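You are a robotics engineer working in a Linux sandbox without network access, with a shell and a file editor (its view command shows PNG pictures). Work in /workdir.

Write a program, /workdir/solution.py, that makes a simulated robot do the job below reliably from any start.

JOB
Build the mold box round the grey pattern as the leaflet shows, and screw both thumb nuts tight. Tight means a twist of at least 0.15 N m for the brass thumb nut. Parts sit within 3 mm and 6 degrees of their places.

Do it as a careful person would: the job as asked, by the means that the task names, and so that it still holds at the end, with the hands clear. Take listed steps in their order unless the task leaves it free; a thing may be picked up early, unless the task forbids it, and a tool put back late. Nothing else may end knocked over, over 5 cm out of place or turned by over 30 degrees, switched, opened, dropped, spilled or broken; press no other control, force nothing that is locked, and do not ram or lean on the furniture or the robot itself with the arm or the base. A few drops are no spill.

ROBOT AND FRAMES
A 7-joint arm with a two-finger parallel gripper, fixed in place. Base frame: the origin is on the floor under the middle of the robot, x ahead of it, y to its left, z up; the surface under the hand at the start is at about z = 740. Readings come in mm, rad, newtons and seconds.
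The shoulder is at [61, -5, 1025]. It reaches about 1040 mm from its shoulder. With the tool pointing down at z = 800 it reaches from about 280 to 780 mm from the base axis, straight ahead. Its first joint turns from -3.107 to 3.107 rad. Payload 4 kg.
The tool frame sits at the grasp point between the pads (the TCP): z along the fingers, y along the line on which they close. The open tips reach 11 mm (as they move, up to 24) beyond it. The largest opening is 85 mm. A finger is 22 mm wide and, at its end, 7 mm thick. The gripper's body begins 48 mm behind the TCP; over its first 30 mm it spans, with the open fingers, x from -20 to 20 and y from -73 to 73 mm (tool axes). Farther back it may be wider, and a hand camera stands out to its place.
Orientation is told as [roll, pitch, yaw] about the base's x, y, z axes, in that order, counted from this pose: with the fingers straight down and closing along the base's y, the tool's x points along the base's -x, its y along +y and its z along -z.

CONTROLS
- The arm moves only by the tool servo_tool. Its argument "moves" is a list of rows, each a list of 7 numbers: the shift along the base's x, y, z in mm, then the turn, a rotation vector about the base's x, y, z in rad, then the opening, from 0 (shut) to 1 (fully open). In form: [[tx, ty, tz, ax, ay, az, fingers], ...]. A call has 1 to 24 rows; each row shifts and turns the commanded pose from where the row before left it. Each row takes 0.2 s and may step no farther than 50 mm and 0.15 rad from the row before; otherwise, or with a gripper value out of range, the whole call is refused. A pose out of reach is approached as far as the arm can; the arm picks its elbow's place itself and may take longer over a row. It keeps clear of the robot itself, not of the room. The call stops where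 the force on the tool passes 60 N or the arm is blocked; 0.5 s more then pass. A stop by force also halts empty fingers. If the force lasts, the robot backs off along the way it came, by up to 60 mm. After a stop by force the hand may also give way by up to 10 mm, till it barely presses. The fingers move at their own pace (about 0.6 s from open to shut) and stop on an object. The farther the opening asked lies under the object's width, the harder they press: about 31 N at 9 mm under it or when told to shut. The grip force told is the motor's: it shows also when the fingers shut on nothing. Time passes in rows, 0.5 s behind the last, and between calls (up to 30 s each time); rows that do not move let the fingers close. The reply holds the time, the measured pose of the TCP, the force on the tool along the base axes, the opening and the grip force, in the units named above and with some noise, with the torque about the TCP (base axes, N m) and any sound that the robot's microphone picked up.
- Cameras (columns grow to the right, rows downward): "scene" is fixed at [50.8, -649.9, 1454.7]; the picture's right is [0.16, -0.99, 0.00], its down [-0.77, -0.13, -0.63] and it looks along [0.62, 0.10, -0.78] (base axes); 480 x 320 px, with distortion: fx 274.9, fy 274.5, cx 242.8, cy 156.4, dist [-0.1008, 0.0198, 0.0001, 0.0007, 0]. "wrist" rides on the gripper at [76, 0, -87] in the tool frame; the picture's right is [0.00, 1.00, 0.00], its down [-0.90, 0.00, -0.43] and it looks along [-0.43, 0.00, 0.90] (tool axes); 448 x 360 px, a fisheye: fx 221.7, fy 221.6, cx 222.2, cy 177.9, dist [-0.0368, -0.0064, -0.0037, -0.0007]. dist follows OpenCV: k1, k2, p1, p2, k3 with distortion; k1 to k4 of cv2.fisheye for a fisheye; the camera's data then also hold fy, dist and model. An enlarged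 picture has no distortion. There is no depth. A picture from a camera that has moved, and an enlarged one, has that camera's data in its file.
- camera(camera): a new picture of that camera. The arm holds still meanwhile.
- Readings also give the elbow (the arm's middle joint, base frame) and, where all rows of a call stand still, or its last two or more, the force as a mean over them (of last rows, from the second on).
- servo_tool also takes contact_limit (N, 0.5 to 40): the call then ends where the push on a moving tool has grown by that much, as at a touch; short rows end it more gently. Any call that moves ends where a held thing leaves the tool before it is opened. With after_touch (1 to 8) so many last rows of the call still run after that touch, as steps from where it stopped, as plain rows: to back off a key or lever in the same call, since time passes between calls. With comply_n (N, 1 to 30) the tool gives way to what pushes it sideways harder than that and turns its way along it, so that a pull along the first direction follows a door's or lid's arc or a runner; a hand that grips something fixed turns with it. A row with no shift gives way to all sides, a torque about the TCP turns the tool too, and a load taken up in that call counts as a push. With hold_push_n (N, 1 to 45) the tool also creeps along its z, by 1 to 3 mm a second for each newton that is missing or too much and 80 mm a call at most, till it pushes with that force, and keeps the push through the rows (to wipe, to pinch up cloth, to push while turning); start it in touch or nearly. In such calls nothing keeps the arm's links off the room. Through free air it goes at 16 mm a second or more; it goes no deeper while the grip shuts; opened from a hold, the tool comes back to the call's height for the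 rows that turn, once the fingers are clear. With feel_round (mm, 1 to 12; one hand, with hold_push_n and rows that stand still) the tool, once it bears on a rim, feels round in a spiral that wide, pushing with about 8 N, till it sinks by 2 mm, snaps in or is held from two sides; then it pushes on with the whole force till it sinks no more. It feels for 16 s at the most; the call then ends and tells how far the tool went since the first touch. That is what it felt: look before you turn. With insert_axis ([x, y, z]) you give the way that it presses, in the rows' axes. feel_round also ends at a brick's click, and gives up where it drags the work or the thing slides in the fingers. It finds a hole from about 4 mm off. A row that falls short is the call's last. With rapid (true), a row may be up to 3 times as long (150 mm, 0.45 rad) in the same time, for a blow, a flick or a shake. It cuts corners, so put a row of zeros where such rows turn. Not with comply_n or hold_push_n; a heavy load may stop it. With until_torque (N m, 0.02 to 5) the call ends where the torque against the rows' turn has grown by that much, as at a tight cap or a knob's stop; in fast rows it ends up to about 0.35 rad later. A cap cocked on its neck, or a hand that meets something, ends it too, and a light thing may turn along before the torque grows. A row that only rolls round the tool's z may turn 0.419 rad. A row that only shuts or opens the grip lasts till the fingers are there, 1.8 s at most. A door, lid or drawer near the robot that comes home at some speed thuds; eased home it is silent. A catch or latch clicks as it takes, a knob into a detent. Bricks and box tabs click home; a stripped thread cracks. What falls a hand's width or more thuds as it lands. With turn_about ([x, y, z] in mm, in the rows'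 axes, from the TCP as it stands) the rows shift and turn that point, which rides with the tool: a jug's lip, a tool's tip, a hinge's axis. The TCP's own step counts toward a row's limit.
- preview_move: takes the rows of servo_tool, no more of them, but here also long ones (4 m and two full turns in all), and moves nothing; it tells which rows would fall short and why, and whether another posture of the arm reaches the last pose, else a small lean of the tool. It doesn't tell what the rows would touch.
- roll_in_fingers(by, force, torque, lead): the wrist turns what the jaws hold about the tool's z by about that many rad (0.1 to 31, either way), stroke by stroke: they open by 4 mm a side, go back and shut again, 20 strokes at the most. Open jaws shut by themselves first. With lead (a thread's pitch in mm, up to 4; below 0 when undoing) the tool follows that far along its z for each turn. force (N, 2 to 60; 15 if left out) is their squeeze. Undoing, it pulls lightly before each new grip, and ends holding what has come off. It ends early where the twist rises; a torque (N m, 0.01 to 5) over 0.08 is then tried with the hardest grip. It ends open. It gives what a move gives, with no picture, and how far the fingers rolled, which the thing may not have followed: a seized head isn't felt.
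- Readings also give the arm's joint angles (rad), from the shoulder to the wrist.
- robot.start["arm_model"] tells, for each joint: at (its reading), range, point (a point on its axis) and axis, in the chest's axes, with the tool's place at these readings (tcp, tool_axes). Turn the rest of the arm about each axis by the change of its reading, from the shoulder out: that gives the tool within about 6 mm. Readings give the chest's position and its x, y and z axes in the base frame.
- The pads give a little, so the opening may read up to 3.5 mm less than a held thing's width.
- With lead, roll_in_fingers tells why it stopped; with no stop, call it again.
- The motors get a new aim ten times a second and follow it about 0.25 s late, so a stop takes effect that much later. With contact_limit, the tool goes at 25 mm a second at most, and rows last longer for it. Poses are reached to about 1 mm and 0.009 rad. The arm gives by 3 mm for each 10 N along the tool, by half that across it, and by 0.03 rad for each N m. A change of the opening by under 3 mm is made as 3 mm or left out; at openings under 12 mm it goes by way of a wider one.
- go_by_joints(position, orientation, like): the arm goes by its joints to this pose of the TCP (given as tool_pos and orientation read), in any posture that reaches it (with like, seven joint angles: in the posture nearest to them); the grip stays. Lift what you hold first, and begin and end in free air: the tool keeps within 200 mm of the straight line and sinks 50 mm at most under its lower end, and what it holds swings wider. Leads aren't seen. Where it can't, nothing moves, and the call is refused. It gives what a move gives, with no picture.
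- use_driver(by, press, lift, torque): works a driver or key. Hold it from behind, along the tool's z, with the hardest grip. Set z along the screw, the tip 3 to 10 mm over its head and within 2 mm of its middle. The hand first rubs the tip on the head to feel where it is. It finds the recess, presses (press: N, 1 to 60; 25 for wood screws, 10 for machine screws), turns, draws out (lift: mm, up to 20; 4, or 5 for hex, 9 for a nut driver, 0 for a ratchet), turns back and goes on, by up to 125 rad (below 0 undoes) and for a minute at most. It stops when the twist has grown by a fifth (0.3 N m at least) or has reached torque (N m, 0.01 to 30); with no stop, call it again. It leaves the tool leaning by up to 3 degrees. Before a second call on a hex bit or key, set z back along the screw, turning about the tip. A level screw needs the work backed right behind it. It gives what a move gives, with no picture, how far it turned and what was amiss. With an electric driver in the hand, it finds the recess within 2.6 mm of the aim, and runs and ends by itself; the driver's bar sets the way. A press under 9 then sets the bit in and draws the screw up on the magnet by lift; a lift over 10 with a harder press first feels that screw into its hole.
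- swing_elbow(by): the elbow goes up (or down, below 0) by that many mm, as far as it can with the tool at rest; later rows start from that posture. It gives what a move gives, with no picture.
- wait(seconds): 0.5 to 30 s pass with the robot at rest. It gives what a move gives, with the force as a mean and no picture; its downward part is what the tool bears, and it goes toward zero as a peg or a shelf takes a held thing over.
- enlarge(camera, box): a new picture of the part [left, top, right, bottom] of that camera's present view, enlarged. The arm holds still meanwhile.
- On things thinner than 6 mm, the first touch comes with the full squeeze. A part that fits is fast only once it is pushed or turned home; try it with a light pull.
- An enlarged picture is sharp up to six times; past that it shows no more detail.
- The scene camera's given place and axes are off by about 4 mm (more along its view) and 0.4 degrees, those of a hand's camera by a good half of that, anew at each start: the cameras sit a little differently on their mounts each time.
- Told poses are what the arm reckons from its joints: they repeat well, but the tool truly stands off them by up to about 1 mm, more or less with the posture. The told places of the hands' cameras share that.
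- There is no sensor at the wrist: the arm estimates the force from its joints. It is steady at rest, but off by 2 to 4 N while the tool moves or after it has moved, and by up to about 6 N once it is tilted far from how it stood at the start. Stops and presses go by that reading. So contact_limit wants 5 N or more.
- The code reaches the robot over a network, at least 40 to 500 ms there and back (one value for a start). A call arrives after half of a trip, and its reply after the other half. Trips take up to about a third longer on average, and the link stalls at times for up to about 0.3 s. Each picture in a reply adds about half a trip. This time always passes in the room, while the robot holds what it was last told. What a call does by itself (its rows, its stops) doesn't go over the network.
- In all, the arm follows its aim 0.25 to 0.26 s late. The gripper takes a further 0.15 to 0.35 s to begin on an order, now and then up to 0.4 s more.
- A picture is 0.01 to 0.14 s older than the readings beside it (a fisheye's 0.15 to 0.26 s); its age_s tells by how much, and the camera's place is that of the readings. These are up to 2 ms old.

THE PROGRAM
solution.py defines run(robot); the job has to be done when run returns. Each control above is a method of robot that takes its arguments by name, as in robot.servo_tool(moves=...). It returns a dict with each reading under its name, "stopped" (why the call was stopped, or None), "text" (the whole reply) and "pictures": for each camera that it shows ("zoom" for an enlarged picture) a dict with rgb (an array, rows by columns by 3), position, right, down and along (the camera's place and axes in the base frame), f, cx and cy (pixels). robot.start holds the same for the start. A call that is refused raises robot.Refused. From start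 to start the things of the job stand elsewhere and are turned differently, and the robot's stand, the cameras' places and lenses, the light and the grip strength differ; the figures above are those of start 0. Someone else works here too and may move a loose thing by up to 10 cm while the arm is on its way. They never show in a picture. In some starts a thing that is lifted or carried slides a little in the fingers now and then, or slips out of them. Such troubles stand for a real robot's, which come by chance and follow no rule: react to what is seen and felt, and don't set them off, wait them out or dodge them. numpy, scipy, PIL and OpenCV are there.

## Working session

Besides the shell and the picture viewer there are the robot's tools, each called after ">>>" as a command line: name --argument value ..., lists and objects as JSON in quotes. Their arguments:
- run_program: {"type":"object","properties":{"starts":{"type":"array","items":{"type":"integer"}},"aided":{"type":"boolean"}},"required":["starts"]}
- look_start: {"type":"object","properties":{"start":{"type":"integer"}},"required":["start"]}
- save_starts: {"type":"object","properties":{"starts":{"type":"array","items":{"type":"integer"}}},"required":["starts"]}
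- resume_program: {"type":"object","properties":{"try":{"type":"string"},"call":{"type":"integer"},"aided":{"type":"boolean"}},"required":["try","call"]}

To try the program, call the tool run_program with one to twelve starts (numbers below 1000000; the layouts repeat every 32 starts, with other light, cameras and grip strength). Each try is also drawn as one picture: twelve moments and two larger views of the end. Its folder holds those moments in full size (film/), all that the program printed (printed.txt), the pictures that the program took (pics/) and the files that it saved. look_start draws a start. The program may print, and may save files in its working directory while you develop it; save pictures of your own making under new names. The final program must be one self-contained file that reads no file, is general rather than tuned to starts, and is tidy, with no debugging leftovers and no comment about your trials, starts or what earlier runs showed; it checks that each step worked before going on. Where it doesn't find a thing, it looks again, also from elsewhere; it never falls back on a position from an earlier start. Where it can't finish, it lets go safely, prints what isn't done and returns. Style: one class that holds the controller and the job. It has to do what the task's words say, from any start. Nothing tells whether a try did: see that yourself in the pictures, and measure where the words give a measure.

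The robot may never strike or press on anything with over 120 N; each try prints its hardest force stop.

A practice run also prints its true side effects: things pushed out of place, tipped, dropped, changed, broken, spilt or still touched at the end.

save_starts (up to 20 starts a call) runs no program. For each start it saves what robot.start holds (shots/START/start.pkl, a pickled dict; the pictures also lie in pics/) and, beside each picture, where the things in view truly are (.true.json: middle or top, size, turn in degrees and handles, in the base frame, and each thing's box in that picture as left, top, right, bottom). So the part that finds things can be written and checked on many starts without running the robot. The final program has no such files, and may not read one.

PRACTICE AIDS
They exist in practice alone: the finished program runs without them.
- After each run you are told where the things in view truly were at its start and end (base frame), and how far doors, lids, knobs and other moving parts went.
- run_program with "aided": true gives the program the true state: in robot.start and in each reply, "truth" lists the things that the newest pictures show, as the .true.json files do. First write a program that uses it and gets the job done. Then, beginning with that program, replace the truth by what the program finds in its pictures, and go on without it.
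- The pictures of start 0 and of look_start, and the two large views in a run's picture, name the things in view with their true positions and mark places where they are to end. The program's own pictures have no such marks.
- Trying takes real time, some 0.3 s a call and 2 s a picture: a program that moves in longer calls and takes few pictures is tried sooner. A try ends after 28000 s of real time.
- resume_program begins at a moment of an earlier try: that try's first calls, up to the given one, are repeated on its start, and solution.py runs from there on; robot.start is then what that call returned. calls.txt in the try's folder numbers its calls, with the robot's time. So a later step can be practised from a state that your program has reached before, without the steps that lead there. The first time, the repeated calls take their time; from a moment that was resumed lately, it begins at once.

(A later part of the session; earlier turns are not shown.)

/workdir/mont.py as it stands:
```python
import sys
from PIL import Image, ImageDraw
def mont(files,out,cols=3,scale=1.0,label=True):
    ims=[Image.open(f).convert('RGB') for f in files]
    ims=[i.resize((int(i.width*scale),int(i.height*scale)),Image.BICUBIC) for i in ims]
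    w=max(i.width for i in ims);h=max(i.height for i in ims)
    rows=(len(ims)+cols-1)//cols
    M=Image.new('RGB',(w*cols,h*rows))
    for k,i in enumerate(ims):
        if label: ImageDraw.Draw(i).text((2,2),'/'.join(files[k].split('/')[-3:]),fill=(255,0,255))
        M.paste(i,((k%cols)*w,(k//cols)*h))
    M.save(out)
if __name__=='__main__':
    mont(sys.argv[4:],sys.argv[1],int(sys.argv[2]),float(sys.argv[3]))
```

>>> run_program --starts '[28,29,30,31,1009,1026,1037,1044,1051,1062,1071,1080]'

```text
start 28: the program ran to its end; ended at 1073 s after 390 calls; force stops 0; side effects: none; picture: runs/033_start28/film.png
truly, at the start (base frame, mm): grooved mold base middle [395.0, -508.0, 789.0], turned -135.0 degrees; grey hexagon pattern middle [304.0, -280.0, 748.0], turned 30.0 degrees; blue mold wall middle [529.0, -373.0, 771.0], turned -135.0 degrees; orange mold wall middle [303.0, -635.0, 771.0], turned -45.0 degrees; blue mold wall middle [575.0, -419.0, 771.0], turned -135.0 degrees; orange mold wall middle [259.0, -679.0, 771.0], turned -45.0 degrees; black clamp bar middle [410.0, -656.0, 754.0], turned 52.0 degrees; white pouring cone middle [275.0, -420.0, 752.0], turned -38.0 degrees; brass thumb nut middle [481.0, -253.0, 756.0], turned -66.0 degrees; brass thumb nut middle [182.0, -381.0, 747.0], turned -58.0 degrees; brown project board middle [416.0, -529.0, 750.0], turned -135.0 degrees
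truly, at the end (base frame, mm): grooved mold base middle [394.0, -507.0, 789.0], turned -134.0 degrees; grey hexagon pattern middle [395.0, -507.0, 769.0], turned 45.0 degrees; blue mold wall middle [422.0, -534.0, 783.0], turned 45.0 degrees; orange mold wall middle [366.0, -536.0, 783.0], turned -44.0 degrees; blue mold wall middle [367.0, -480.0, 783.0], turned 45.0 degrees; orange mold wall middle [424.0, -478.0, 783.0], turned -44.0 degrees; black clamp bar middle [394.0, -507.0, 810.0], turned 46.0 degrees; white pouring cone middle [394.0, -507.0, 821.0], turned 10.0 degrees; brass thumb nut middle [445.0, -455.0, 822.0], turned -74.0 degrees; brass thumb nut middle [344.0, -558.0, 822.0], turned -42.0 degrees; brown project board middle [416.0, -529.0, 750.0], turned -135.0 degrees; leaflet middle [608.0, -721.0, 873.0], turned -135.0 degrees
truly, parts that move: brown kit box inner wall turns from 90 (shut) to 0 (open) degrees: -0 at the start, -0 to -0 on the way, -0 at the end; brown kit box left front ear turns from 90 (shut) to 0 (open) degrees: -0 at the start, -0 to -0 on the way, -0 at the end
The mold box is built and both nuts are tight.

start 29: the program ran to its end; ended at 1155 s after 389 calls; force stops 0; side effects: none; picture: runs/033_start29/film.png
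truly, at the start (base frame, mm): grooved mold base middle [430.0, -472.0, 789.0], turned -135.0 degrees; grey hexagon pattern middle [510.0, -231.0, 757.0], turned -83.0 degrees; blue mold wall middle [564.0, -338.0, 771.0], turned -135.0 degrees; orange mold wall middle [338.0, -600.0, 771.0], turned -45.0 degrees; blue mold wall middle [610.0, -384.0, 771.0], turned -135.0 degrees; orange mold wall middle [294.0, -643.0, 771.0], turned -45.0 degrees; black clamp bar middle [547.0, -554.0, 754.0], turned -116.0 degrees; white pouring cone middle [225.0, -554.0, 767.0], turned 94.0 degrees; brass thumb nut middle [236.0, -388.0, 747.0], turned 13.0 degrees; brass thumb nut middle [336.0, -289.0, 747.0], turned -78.0 degrees; brown project board middle [451.0, -494.0, 750.0], turned -135.0 degrees
truly, at the end (base frame, mm): grooved mold base middle [430.0, -473.0, 789.0], turned -135.0 degrees; grey hexagon pattern middle [430.0, -473.0, 769.0], turned -135.0 degrees; blue mold wall middle [404.0, -446.0, 783.0], turned 45.0 degrees; orange mold wall middle [460.0, -444.0, 783.0], turned -45.0 degrees; blue mold wall middle [457.0, -499.0, 783.0], turned 45.0 degrees; orange mold wall middle [402.0, -502.0, 783.0], turned -45.0 degrees; black clamp bar middle [430.0, -472.0, 810.0], turned -135.0 degrees; white pouring cone middle [431.0, -472.0, 821.0], turned 109.0 degrees; brass thumb nut middle [481.0, -422.0, 822.0], turned 27.0 degrees; brass thumb nut middle [379.0, -523.0, 822.0], turned -87.0 degrees; brown project board middle [451.0, -494.0, 750.0], turned -135.0 degrees; leaflet middle [643.0, -686.0, 873.0], turned -135.0 degrees
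truly, parts that move: brown kit box inner wall turns from 90 (shut) to 0 (open) degrees: -0 at the start, -0 to -0 on the way, -0 at the end; brown kit box left front ear turns from 90 (shut) to 0 (open) degrees: -0 at the start, -0 to -0 on the way, -0 at the end
The mold box is built and both nuts are tight.

start 30: the program ran to its end; ended at 1061 s after 404 calls; force stops 0; side effects: none; picture: runs/033_start30/film.png
truly, at the start (base frame, mm): grooved mold base middle [70.0, -638.0, 789.0], turned -180.0 degrees; grey hexagon pattern middle [284.0, -506.0, 757.0], turned 99.0 degrees; blue mold wall middle [260.0, -638.0, 771.0], turned -180.0 degrees; orange mold wall middle [-85.0, -663.0, 771.0], turned -90.0 degrees; blue mold wall middle [260.0, -703.0, 771.0], turned -180.0 degrees; orange mold wall middle [-147.0, -663.0, 771.0], turned -90.0 degrees; black clamp bar middle [27.0, -742.0, 754.0], turned -170.0 degrees; white pouring cone middle [-123.0, -444.0, 758.0], turned -98.0 degrees; brass thumb nut middle [203.0, -507.0, 756.0], turned -107.0 degrees; brass thumb nut middle [12.0, -485.0, 747.0], turned 157.0 degrees
truly, at the end (base frame, mm): grooved mold base middle [71.0, -638.0, 789.0], turned -180.0 degrees; grey hexagon pattern middle [70.0, -639.0, 769.0], turned 0.0 degrees; blue mold wall middle [70.0, -600.0, 783.0], turned 180.0 degrees; orange mold wall middle [30.0, -638.0, 783.0], turned -90.0 degrees; blue mold wall middle [70.0, -676.0, 783.0], turned 180.0 degrees; orange mold wall middle [111.0, -638.0, 783.0], turned -90.0 degrees; black clamp bar middle [71.0, -638.0, 810.0], turned 0.0 degrees; white pouring cone middle [70.0, -638.0, 821.0], turned -87.0 degrees; brass thumb nut middle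 [-1.0, -638.0, 822.0], turned -146.0 degrees; brass thumb nut middle [143.0, -638.0, 822.0], turned 162.0 degrees; brown project board middle [70.0, -668.0, 750.0], turned -180.0 degrees; leaflet middle [93.0, -946.0, 873.0], turned 179.0 degrees
truly, parts that move: brown kit box inner wall turns from 90 (shut) to 0 (open) degrees: -0 at the start, -0 to -0 on the way, -0 at the end
While trying to put in bar 1: the bar does not go in as it is held.
The mold box is built and both nuts are tight.

start 31: the program ran to its end; ended at 1006 s after 381 calls; force stops 0; side effects: none; picture: runs/033_start31/film.png
truly, at the start (base frame, mm): grooved mold base middle [638.0, -80.0, 789.0], turned -90.0 degrees; grey hexagon pattern middle [405.0, -41.0, 748.0], turned 156.0 degrees; blue mold wall middle [638.0, 110.0, 771.0], turned -90.0 degrees; orange mold wall middle [663.0, -235.0, 771.0], turned 0.0 degrees; blue mold wall middle [703.0, 110.0, 771.0], turned -90.0 degrees; orange mold wall middle [663.0, -297.0, 771.0], turned 0.0 degrees; black clamp bar middle [758.0, -80.0, 754.0], turned -90.0 degrees; white pouring cone middle [532.0, -188.0, 767.0], turned 156.0 degrees; brass thumb nut middle [537.0, 46.0, 756.0], turned 167.0 degrees; brass thumb nut middle [412.0, -160.0, 747.0], turned -69.0 degrees; brown project board middle [668.0, -80.0, 750.0], turned -90.0 degrees
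truly, at the end (base frame, mm): grooved mold base middle [638.0, -80.0, 789.0], turned -90.0 degrees; grey hexagon pattern middle [638.0, -81.0, 769.0], turned 90.0 degrees; blue mold wall middle [600.0, -80.0, 783.0], turned 90.0 degrees; orange mold wall middle [638.0, -121.0, 783.0], turned 0.0 degrees; blue mold wall middle [676.0, -80.0, 783.0], turned 89.0 degrees; orange mold wall middle [639.0, -39.0, 783.0], turned 0.0 degrees; black clamp bar middle [638.0, -81.0, 810.0], turned -90.0 degrees; white pouring cone middle [638.0, -80.0, 821.0], turned -176.0 degrees; brass thumb nut middle [637.0, -152.0, 822.0], turned 152.0 degrees; brass thumb nut middle [638.0, -8.0, 822.0], turned -40.0 degrees; brown project board middle [668.0, -80.0, 750.0], turned -90.0 degrees; leaflet middle [940.0, -80.0, 873.0], turned -90.0 degrees
truly, parts that move: brown kit box inner wall turns from 90 (shut) to 0 (open) degrees: -0 at the start, -0 to -0 on the way, -0 at the end; brown kit box left front ear turns from 90 (shut) to 0 (open) degrees: -0 at the start, -0 to -0 on the way, -0 at the end
The mold box is built and both nuts are tight.

start 1009: the program ran to its end; ended at 1132 s after 452 calls; force stops 0; side effects: none; picture: runs/033_start1009/film.png
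truly, at the start (base frame, mm): grooved mold base middle [486.0, -501.0, 789.0], turned 117.0 degrees; grey hexagon pattern middle [567.0, -232.0, 757.0], turned -62.0 degrees; blue mold wall middle [635.0, -338.0, 771.0], turned -135.0 degrees; orange mold wall middle [409.0, -600.0, 771.0], turned -45.0 degrees; blue mold wall middle [681.0, -384.0, 771.0], turned -135.0 degrees; orange mold wall middle [365.0, -643.0, 771.0], turned -45.0 degrees; black clamp bar middle [627.0, -572.0, 754.0], turned -146.0 degrees; white pouring cone middle [360.0, -338.0, 758.0], turned 168.0 degrees; brass thumb nut middle [280.0, -628.0, 756.0], turned 48.0 degrees; brass thumb nut middle [331.0, -408.0, 747.0], turned -74.0 degrees; small red hexagon middle [773.0, -94.0, 748.0], turned -135.0 degrees
truly, at the end (base frame, mm): grooved mold base middle [486.0, -501.0, 789.0], turned 118.0 degrees; grey hexagon pattern middle [486.0, -501.0, 769.0], turned -63.0 degrees; blue mold wall middle [519.0, -484.0, 783.0], turned 118.0 degrees; orange mold wall middle [504.0, -537.0, 783.0], turned 28.0 degrees; blue mold wall middle [452.0, -519.0, 783.0], turned 118.0 degrees; orange mold wall middle [467.0, -465.0, 783.0], turned 28.0 degrees; black clamp bar middle [487.0, -501.0, 810.0], turned 118.0 degrees; white pouring cone middle [486.0, -502.0, 821.0], turned -180.0 degrees; brass thumb nut middle [519.0, -565.0, 822.0], turned 59.0 degrees; brass thumb nut middle [452.0, -437.0, 822.0], turned -75.0 degrees; brown project board middle [522.0, -494.0, 750.0], turned -135.0 degrees; leaflet middle [701.0, -701.0, 873.0], turned -135.0 degrees
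truly, parts that move: brown kit box inner wall turns from 90 (shut) to 0 (open) degrees: -0 at the start, -0 to -0 on the way, -0 at the end
While trying to put in pattern 1: the pattern slipped out of the fingers.
While trying to put in orange wall 1: the orange wall slipped out of the fingers.
The mold box is built and both nuts are tight.

start 1026: the program ran to its end; ended at 1249 s after 460 calls; force stops 0; side effects: none; picture: runs/033_start1026/film.png
truly, at the start (base frame, mm): grooved mold base middle [638.0, 20.0, 789.0], turned -90.0 degrees; grey hexagon pattern middle [477.0, 241.0, 748.0], turned 149.0 degrees; blue mold wall middle [638.0, 210.0, 771.0], turned -90.0 degrees; orange mold wall middle [663.0, -135.0, 771.0], turned 0.0 degrees; blue mold wall middle [703.0, 210.0, 771.0], turned -90.0 degrees; orange mold wall middle [663.0, -197.0, 771.0], turned 0.0 degrees; black clamp bar middle [765.0, 5.0, 754.0], turned -112.0 degrees; white pouring cone middle [490.0, -39.0, 752.0], turned 44.0 degrees; brass thumb nut middle [504.0, 156.0, 756.0], turned 79.0 degrees; brass thumb nut middle [497.0, -134.0, 752.0], turned 60.0 degrees; brown project board middle [668.0, 20.0, 750.0], turned -90.0 degrees
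truly, at the end (base frame, mm): grooved mold base middle [638.0, 20.0, 789.0], turned -90.0 degrees; grey hexagon pattern middle [638.0, 20.0, 769.0], turned -90.0 degrees; blue mold wall middle [600.0, 20.0, 783.0], turned -90.0 degrees; orange mold wall middle [638.0, -21.0, 783.0], turned 0.0 degrees; blue mold wall middle [676.0, 20.0, 783.0], turned -90.0 degrees; orange mold wall middle [638.0, 61.0, 783.0], turned 0.0 degrees; black clamp bar middle [638.0, 20.0, 810.0], turned -90.0 degrees; white pouring cone middle [638.0, 20.0, 821.0], turned -41.0 degrees; brass thumb nut middle [638.0, 92.0, 822.0], turned 118.0 degrees; brass thumb nut middle [638.0, -52.0, 822.0], turned 77.0 degrees; brown project board middle [668.0, 20.0, 750.0], turned -90.0 degrees; leaflet middle [947.0, -13.0, 873.0], turned -90.0 degrees
truly, parts that move: brown kit box inner wall turns from 90 (shut) to 0 (open) degrees: -0 at the start, -0 to -0 on the way, -0 at the end
While trying to put in pattern 1: the pattern slipped out of the fingers.
The mold box is built and both nuts are tight.

start 1037: the program ran to its end; ended at 1004 s after 401 calls; force stops 0; side effects: none; picture: runs/033_start1037/film.png
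truly, at the start (base frame, mm): grooved mold base middle [430.0, -472.0, 789.0], turned -135.0 degrees; grey hexagon pattern middle [500.0, -271.0, 757.0], turned -162.0 degrees; blue mold wall middle [564.0, -338.0, 771.0], turned -135.0 degrees; orange mold wall middle [338.0, -600.0, 771.0], turned -45.0 degrees; blue mold wall middle [610.0, -384.0, 771.0], turned -135.0 degrees; orange mold wall middle [294.0, -643.0, 771.0], turned -45.0 degrees; black clamp bar middle [468.0, -634.0, 754.0], turned -114.0 degrees; white pouring cone middle [218.0, -398.0, 758.0], turned 172.0 degrees; brass thumb nut middle [310.0, -291.0, 747.0], turned 33.0 degrees; brass thumb nut middle [282.0, -364.0, 747.0], turned 100.0 degrees; small red hexagon middle [702.0, -94.0, 748.0], turned -135.0 degrees; brown kit box left front ear middle [800.0, 14.0, 741.0], turned to -0.0 degrees (shut 90.0, open 0.0); black packet middle [762.0, -162.0, 749.0], turned -132.0 degrees
truly, at the end (base frame, mm): grooved mold base middle [430.0, -473.0, 789.0], turned -135.0 degrees; grey hexagon pattern middle [430.0, -473.0, 769.0], turned -135.0 degrees; blue mold wall middle [403.0, -446.0, 783.0], turned 45.0 degrees; orange mold wall middle [459.0, -444.0, 783.0], turned -45.0 degrees; blue mold wall middle [457.0, -500.0, 783.0], turned 45.0 degrees; orange mold wall middle [401.0, -502.0, 783.0], turned -45.0 degrees; black clamp bar middle [430.0, -472.0, 810.0], turned -135.0 degrees; white pouring cone middle [430.0, -472.0, 821.0], turned -128.0 degrees; brass thumb nut middle [379.0, -524.0, 822.0], turned 2.0 degrees; brass thumb nut middle [481.0, -422.0, 822.0], turned 87.0 degrees; brown project board middle [451.0, -494.0, 750.0], turned -135.0 degrees; leaflet middle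 [658.0, -677.0, 873.0], turned -135.0 degrees
truly, parts that move: brown kit box left front ear turns from 90 (shut) to 0 (open) degrees: -0 at the start, -0 to -0 on the way, -0 at the end; brown kit box inner wall turns from 90 (shut) to 0 (open) degrees: -0 at the start, -0 to -0 on the way, -0 at the end
While trying to put in cone 1: the cone slipped out of the fingers.
The mold box is built and both nuts are tight.

start 1044: the program ran to its end; ended at 1494 s after 627 calls; force stops 0; side effects: none; picture: runs/033_start1044/film.png
truly, at the start (base frame, mm): grooved mold base middle [465.0, -508.0, 789.0], turned -135.0 degrees; grey hexagon pattern middle [559.0, -332.0, 757.0], turned 142.0 degrees; blue mold wall middle [600.0, -373.0, 771.0], turned -135.0 degrees; orange mold wall middle [373.0, -635.0, 771.0], turned -45.0 degrees; blue mold wall middle [646.0, -419.0, 771.0], turned -135.0 degrees; orange mold wall middle [330.0, -679.0, 771.0], turned -45.0 degrees; black clamp bar middle [439.0, -736.0, 754.0], turned -111.0 degrees; white pouring cone middle [217.0, -609.0, 767.0], turned 116.0 degrees; brass thumb nut middle [320.0, -404.0, 747.0], turned -42.0 degrees; brass thumb nut middle [383.0, -416.0, 756.0], turned 66.0 degrees
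truly, at the end (base frame, mm): grooved mold base middle [465.0, -508.0, 789.0], turned -135.0 degrees; grey hexagon pattern middle [466.0, -508.0, 769.0], turned 105.0 degrees; blue mold wall middle [439.0, -481.0, 783.0], turned 45.0 degrees; orange mold wall middle [494.0, -479.0, 783.0], turned -45.0 degrees; blue mold wall middle [492.0, -535.0, 783.0], turned -135.0 degrees; orange mold wall middle [436.0, -537.0, 783.0], turned -45.0 degrees; black clamp bar middle [465.0, -508.0, 810.0], turned -135.0 degrees; white pouring cone middle [466.0, -508.0, 821.0], turned 132.0 degrees; brass thumb nut middle [414.0, -559.0, 822.0], turned -54.0 degrees; brass thumb nut middle [516.0, -457.0, 822.0], turned 45.0 degrees; brown project board middle [487.0, -529.0, 750.0], turned -135.0 degrees; leaflet middle [680.0, -721.0, 873.0], turned -135.0 degrees
truly, parts that move: brown kit box inner wall turns from 90 (shut) to 0 (open) degrees: -0 at the start, -0 to -0 on the way, -0 at the end; brown kit box wall top turns from 90 (shut) to 0 (open) degrees: -0 at the start, -0 to -0 on the way, -0 at the end
While trying to put in pattern 1: the pattern slipped out of the fingers.
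While trying to put in blue wall 1: the blue wall slipped out of the fingers.
While trying to put in blue wall 2: the blue wall slipped out of the fingers.
While trying to put in blue wall 2: the blue wall slipped out of the fingers.
While trying to put in orange wall 2: the orange wall slipped out of the fingers.
While trying to put in bar 1: the bar slipped out of the fingers.
The mold box is built and both nuts are tight.

start 1051: the program ran to its end; ended at 1045 s after 387 calls; force stops 0; side effects: none; picture: runs/033_start1051/film.png
truly, at the start (base frame, mm): grooved mold base middle [389.0, -458.0, 789.0], turned -31.0 degrees; grey hexagon pattern middle [563.0, -249.0, 757.0], turned -93.0 degrees; blue mold wall middle [564.0, -338.0, 771.0], turned -135.0 degrees; orange mold wall middle [338.0, -600.0, 771.0], turned -45.0 degrees; blue mold wall middle [610.0, -384.0, 771.0], turned -135.0 degrees; orange mold wall middle [294.0, -643.0, 771.0], turned -45.0 degrees; black clamp bar middle [506.0, -574.0, 754.0], turned -127.0 degrees; white pouring cone middle [306.0, -333.0, 758.0], turned -9.0 degrees; brass thumb nut middle [202.0, -378.0, 747.0], turned -173.0 degrees; brass thumb nut middle [200.0, -583.0, 756.0], turned 109.0 degrees; small red hexagon middle [702.0, -94.0, 748.0], turned -135.0 degrees
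truly, at the end (base frame, mm): grooved mold base middle [389.0, -458.0, 789.0], turned -31.0 degrees; grey hexagon pattern middle [390.0, -458.0, 769.0], turned -32.0 degrees; blue mold wall middle [409.0, -425.0, 783.0], turned 149.0 degrees; orange mold wall middle [424.0, -479.0, 783.0], turned -121.0 degrees; blue mold wall middle [370.0, -490.0, 783.0], turned 149.0 degrees; orange mold wall middle [354.0, -437.0, 783.0], turned -121.0 degrees; black clamp bar middle [388.0, -458.0, 810.0], turned -31.0 degrees; white pouring cone middle [389.0, -457.0, 821.0], turned -25.0 degrees; brass thumb nut middle [451.0, -495.0, 822.0], turned -171.0 degrees; brass thumb nut middle [328.0, -420.0, 822.0], turned 93.0 degrees; brown project board middle [451.0, -494.0, 750.0], turned -135.0 degrees; leaflet middle [643.0, -686.0, 873.0], turned -135.0 degrees
truly, parts that move: brown kit box inner wall turns from 90 (shut) to 0 (open) degrees: -0 at the start, -0 to -0 on the way, -0 at the end
The mold box is built and both nuts are tight.

start 1062: the program ran to its end; ended at 1088 s after 404 calls; force stops 0; side effects: none; picture: runs/033_start1062/film.png
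truly, at the start (base frame, mm): grooved mold base middle [70.0, -638.0, 789.0], turned -180.0 degrees; grey hexagon pattern middle [144.0, -426.0, 748.0], turned -45.0 degrees; blue mold wall middle [260.0, -638.0, 771.0], turned -180.0 degrees; orange mold wall middle [-85.0, -663.0, 771.0], turned -90.0 degrees; blue mold wall middle [260.0, -703.0, 771.0], turned -180.0 degrees; orange mold wall middle [-147.0, -663.0, 771.0], turned -90.0 degrees; black clamp bar middle [25.0, -791.0, 754.0], turned 1.0 degrees; white pouring cone middle [-53.0, -461.0, 758.0], turned 61.0 degrees; brass thumb nut middle [322.0, -571.0, 756.0], turned 90.0 degrees; brass thumb nut middle [-108.0, -544.0, 756.0], turned -167.0 degrees; brown project board middle [70.0, -668.0, 750.0], turned -180.0 degrees
truly, at the end (base frame, mm): grooved mold base middle [70.0, -638.0, 789.0], turned -180.0 degrees; grey hexagon pattern middle [70.0, -638.0, 769.0], turned 0.0 degrees; blue mold wall middle [70.0, -600.0, 783.0], turned -180.0 degrees; orange mold wall middle [29.0, -638.0, 783.0], turned -90.0 degrees; blue mold wall middle [70.0, -676.0, 783.0], turned -180.0 degrees; orange mold wall middle [111.0, -638.0, 783.0], turned -90.0 degrees; black clamp bar middle [70.0, -638.0, 810.0], turned 0.0 degrees; white pouring cone middle [70.0, -638.0, 821.0], turned 61.0 degrees; brass thumb nut middle [142.0, -638.0, 822.0], turned 30.0 degrees; brass thumb nut middle [-2.0, -638.0, 822.0], turned 84.0 degrees; brown project board middle [70.0, -668.0, 750.0], turned -180.0 degrees; leaflet middle [70.0, -940.0, 873.0], turned -180.0 degrees
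truly, parts that move: brown kit box inner wall turns from 90 (shut) to 0 (open) degrees: -0 at the start, -0 to -0 on the way, -0 at the end; brown kit box wall top turns from 90 (shut) to 0 (open) degrees: -0 at the start, -0 to -0 on the way, -0 at the end; brown kit box left front ear turns from 90 (shut) to 0 (open) degrees: -0 at the start, -0 to -0 on the way, -0 at the end
The mold box is built and both nuts are tight.

start 1071: the program ran to its end; ended at 1052 s after 382 calls; force stops 0; side effects: none; picture: runs/033_start1071/film.png
truly, at the start (base frame, mm): grooved mold base middle [468.0, -408.0, 789.0], turned -136.0 degrees; grey hexagon pattern middle [503.0, -196.0, 757.0], turned -121.0 degrees; blue mold wall middle [606.0, -277.0, 771.0], turned -136.0 degrees; orange mold wall middle [373.0, -532.0, 771.0], turned -46.0 degrees; blue mold wall middle [651.0, -324.0, 771.0], turned -136.0 degrees; orange mold wall middle [328.0, -575.0, 771.0], turned -46.0 degrees; black clamp bar middle [450.0, -613.0, 754.0], turned 48.0 degrees; white pouring cone middle [220.0, -534.0, 767.0], turned -136.0 degrees; brass thumb nut middle [291.0, -303.0, 747.0], turned -48.0 degrees; brass thumb nut middle [576.0, -254.0, 756.0], turned 110.0 degrees; brown project board middle [489.0, -429.0, 750.0], turned -136.0 degrees
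truly, at the end (base frame, mm): grooved mold base middle [469.0, -408.0, 789.0], turned -136.0 degrees; grey hexagon pattern middle [469.0, -408.0, 769.0], turned -136.0 degrees; blue mold wall middle [443.0, -380.0, 783.0], turned -136.0 degrees; orange mold wall middle [498.0, -379.0, 783.0], turned -46.0 degrees; blue mold wall middle [495.0, -435.0, 783.0], turned -136.0 degrees; orange mold wall middle [439.0, -436.0, 783.0], turned -46.0 degrees; black clamp bar middle [469.0, -408.0, 810.0], turned -136.0 degrees; white pouring cone middle [469.0, -408.0, 821.0], turned -118.0 degrees; brass thumb nut middle [416.0, -457.0, 822.0], turned -45.0 degrees; brass thumb nut middle [521.0, -358.0, 822.0], turned 92.0 degrees; brown project board middle [489.0, -429.0, 750.0], turned -136.0 degrees; leaflet middle [746.0, -585.0, 873.0], turned -134.0 degrees
truly, parts that move: brown kit box inner wall turns from 90 (shut) to 0 (open) degrees: -0 at the start, -0 to -0 on the way, -0 at the end
The mold box is built and both nuts are tight.

start 1080: the program ran to its end; ended at 1058 s after 402 calls; force stops 0; side effects: none; picture: runs/033_start1080/film.png
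truly, at the start (base frame, mm): grooved mold base middle [479.0, -414.0, 789.0], turned -135.0 degrees; grey hexagon pattern middle [385.0, -172.0, 748.0], turned -77.0 degrees; blue mold wall middle [635.0, -267.0, 771.0], turned -135.0 degrees; orange mold wall middle [409.0, -529.0, 771.0], turned -45.0 degrees; blue mold wall middle [681.0, -313.0, 771.0], turned -135.0 degrees; orange mold wall middle [365.0, -573.0, 771.0], turned -45.0 degrees; black clamp bar middle [467.0, -617.0, 754.0], turned -116.0 degrees; white pouring cone middle [326.0, -374.0, 758.0], turned -110.0 degrees; brass thumb nut middle [546.0, -273.0, 756.0], turned -24.0 degrees; brass thumb nut middle [413.0, -309.0, 756.0], turned -26.0 degrees; brown project board middle [522.0, -423.0, 750.0], turned -135.0 degrees
truly, at the end (base frame, mm): grooved mold base middle [480.0, -415.0, 789.0], turned -135.0 degrees; grey hexagon pattern middle [480.0, -415.0, 769.0], turned -135.0 degrees; blue mold wall middle [507.0, -441.0, 783.0], turned -135.0 degrees; orange mold wall middle [509.0, -386.0, 783.0], turned -45.0 degrees; blue mold wall middle [453.0, -388.0, 783.0], turned -135.0 degrees; orange mold wall middle [451.0, -444.0, 783.0], turned -45.0 degrees; black clamp bar middle [480.0, -415.0, 810.0], turned -135.0 degrees; white pouring cone middle [480.0, -414.0, 821.0], turned -111.0 degrees; brass thumb nut middle [429.0, -466.0, 822.0], turned -57.0 degrees; brass thumb nut middle [530.0, -363.0, 822.0], turned -25.0 degrees; brown project board middle [522.0, -423.0, 750.0], turned -135.0 degrees; leaflet middle [714.0, -615.0, 873.0], turned -135.0 degrees
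truly, parts that move: brown kit box inner wall turns from 90 (shut) to 0 (open) degrees: -0 at the start, -0 to -0 on the way, -0 at the end
While trying to put in nut 2: the nut is no longer where it was.
The mold box is built and both nuts are tight.
```

View /workdir/runs/033_start1044/film.png

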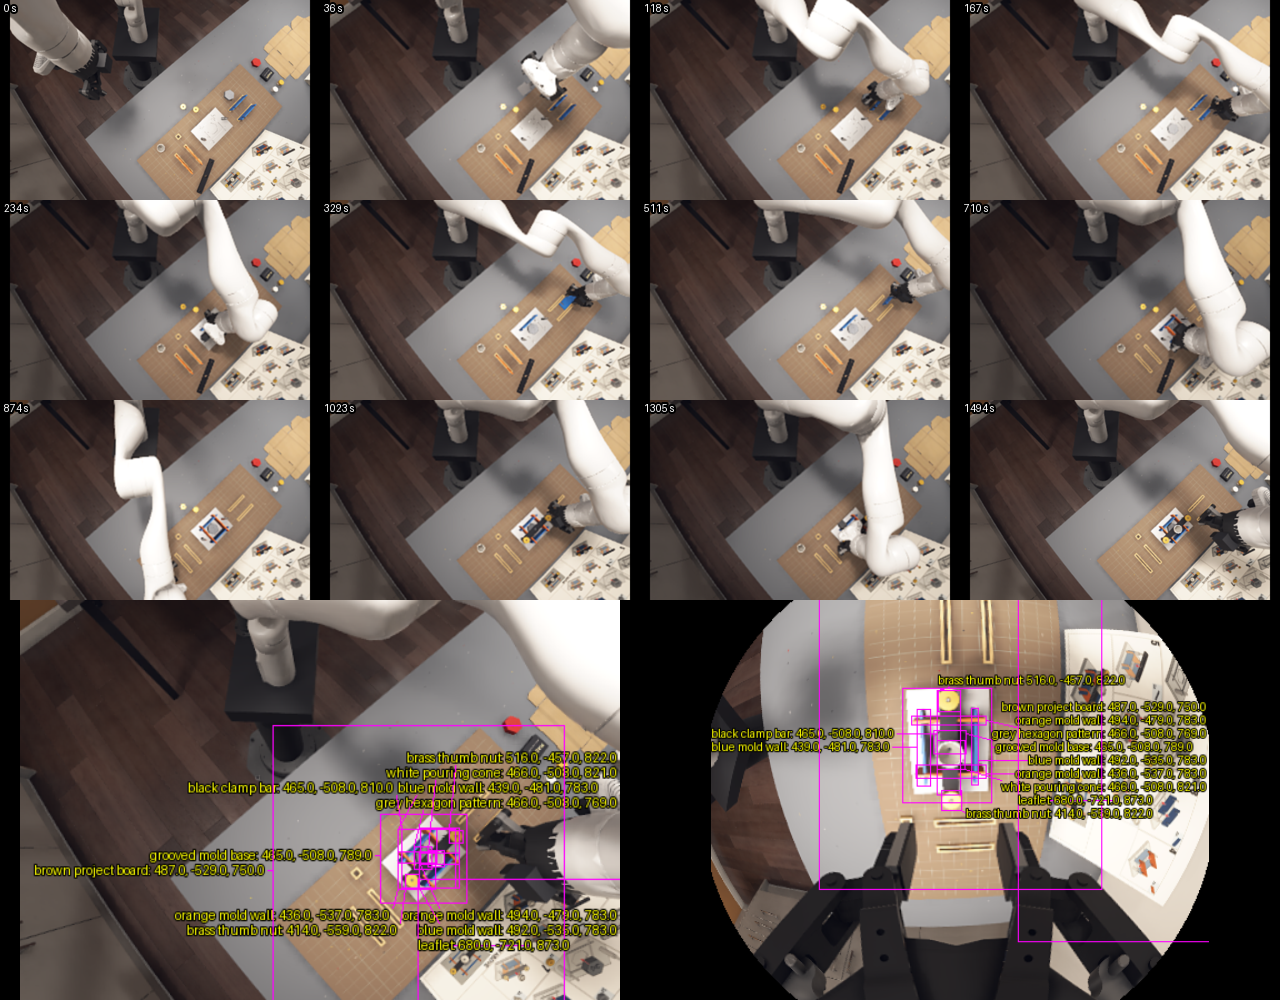

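```bash
cd /workdir; ls runs/033_start1044/film; ls runs/033_start1044/pics | head -70 | tr '\n' ' '
```

```text
00_0s.png
01_36s.png
02_118s.png
03_167s.png
04_234s.png
05_329s.png
06_511s.png
07_710s.png
08_874s.png
09_1023s.png
10_1305s.png
11_1494s.png
000_scene.json 000_scene.png 000_wrist.json 000_wrist.png 005_zoom.json 005_zoom.png 008_zoom.json 008_zoom.png 010_zoom.json 010_zoom.png 013_zoom.json 013_zoom.png 021_zoom.json 021_zoom.png 024_zoom.json 024_zoom.png 026_zoom.json 026_zoom.png 028_zoom.json 028_zoom.png 031_zoom.json 031_zoom.png 033_zoom.json 033_zoom.png 036_zoom.json 036_zoom.png 038_zoom.json 038_zoom.png 041_zoom.json 041_zoom.png 053_zoom.json 053_zoom.png 056_zoom.json 056_zoom.png 059_zoom.json 059_zoom.png 067_zoom.json 067_zoom.png 068_zoom.json 068_zoom.png 072_zoom.json 072_zoom.png 073_zoom.json 073_zoom.png 089_zoom.json 089_zoom.png 090_zoom.json 090_zoom.png 092_zoom.json 092_zoom.png 095_zoom.json 095_zoom.png 097_zoom.json 097_zoom.png 099_zoom.json 099_zoom.png 111_zoom.json 111_zoom.png 112_zoom.json 112_zoom.png 114_zoom.json 114_zoom.png 117_zoom.json 117_zoom.png 119_zoom.json 119_zoom.png 122_zoom.json 122_zoom.png 124_zoom.json 124_zoom.png 
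```

```bash
cd /workdir; python mont.py /tmp/a.png 4 0.7 runs/033_start1044/pics/0{38,41,53,56,59,67,92,95}_zoom.png; ls pics | head -30; ls runs/001* runs/002* runs/003* | head -60
```

```text
runs/002_start0:
calls.txt
film
film.png
pics
printed.txt
solution.py

runs/003_start0:
calls.txt
film
film.png
pics
printed.txt
solution.pyls: cannot access 'runs/001*': No such file or directory
```

View /tmp/a.png

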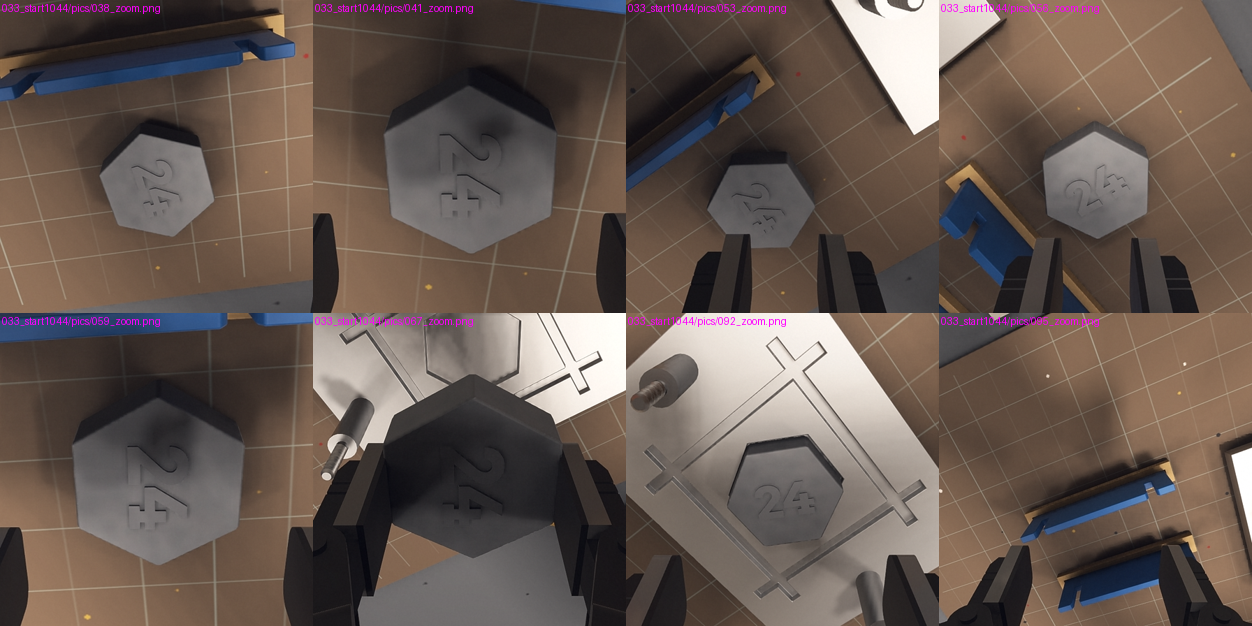

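```bash
cd /workdir; ls runs/00[2-4]_start*/pics/*zoom.png; python mont.py /tmp/b.png 3 0.9 $(ls runs/003_start0/pics/*zoom.png | head -6)
```

```text
runs/002_start0/pics/001_zoom.png
runs/002_start0/pics/002_zoom.png
runs/002_start0/pics/003_zoom.png
runs/002_start0/pics/004_zoom.png
runs/002_start0/pics/005_zoom.png
runs/002_start0/pics/006_zoom.png
runs/002_start0/pics/007_zoom.png
runs/002_start0/pics/008_zoom.png
runs/002_start0/pics/009_zoom.png
runs/002_start0/pics/010_zoom.png
runs/003_start0/pics/003_zoom.png
runs/003_start0/pics/007_zoom.png
runs/003_start0/pics/010_zoom.png
runs/003_start0/pics/014_zoom.png
runs/003_start0/pics/017_zoom.png
runs/004_start0/pics/043_zoom.png
runs/004_start0/pics/044_zoom.png
runs/004_start0/pics/045_zoom.png
runs/004_start0/pics/046_zoom.png
runs/004_start0/pics/053_zoom.png
runs/004_start0/pics/059_zoom.png
runs/004_start0/pics/065_zoom.png
runs/004_start0/pics/071_zoom.png
runs/004_start0/pics/077_zoom.png
runs/004_start0/pics/081_zoom.png
```

View /tmp/b.png

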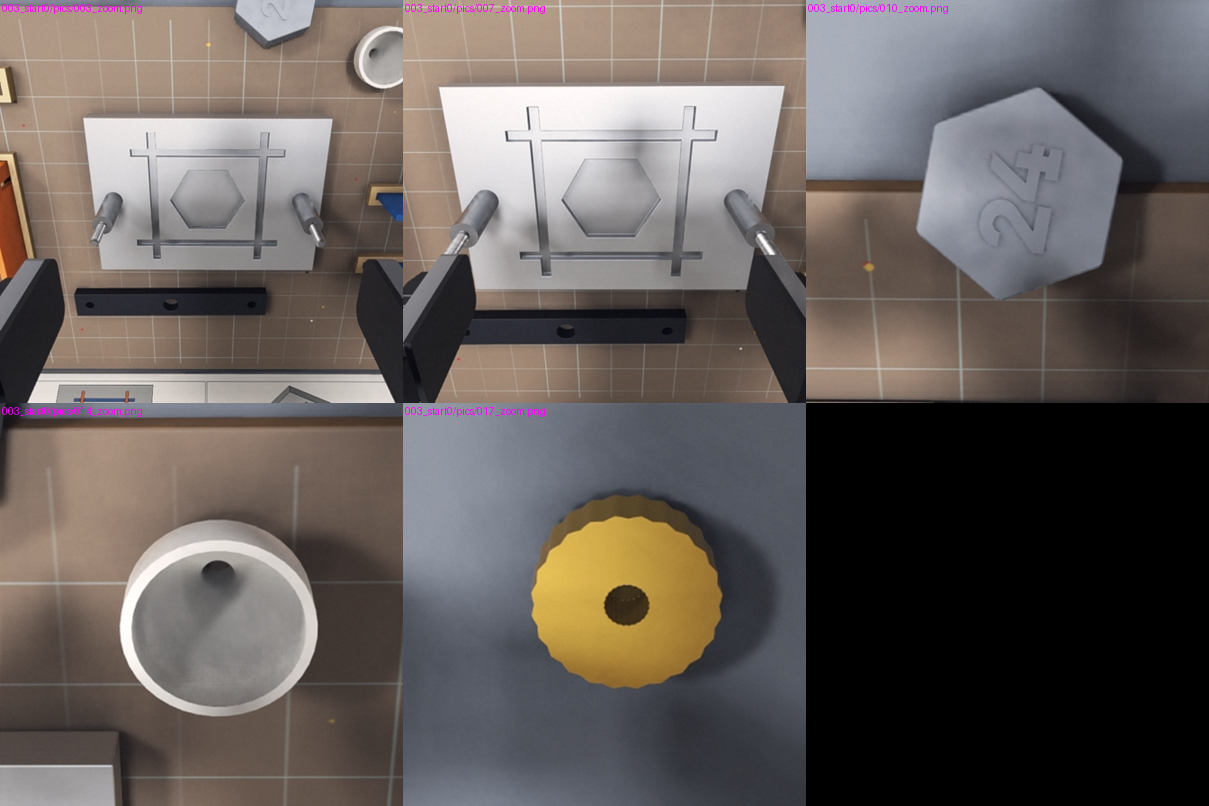

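```bash
cd /workdir; python mont.py /tmp/b.png 3 1.0 runs/004_start0/pics/04[3-6]_zoom.png runs/002_start0/pics/00[12]_zoom.png
```

```text
(no output)
```

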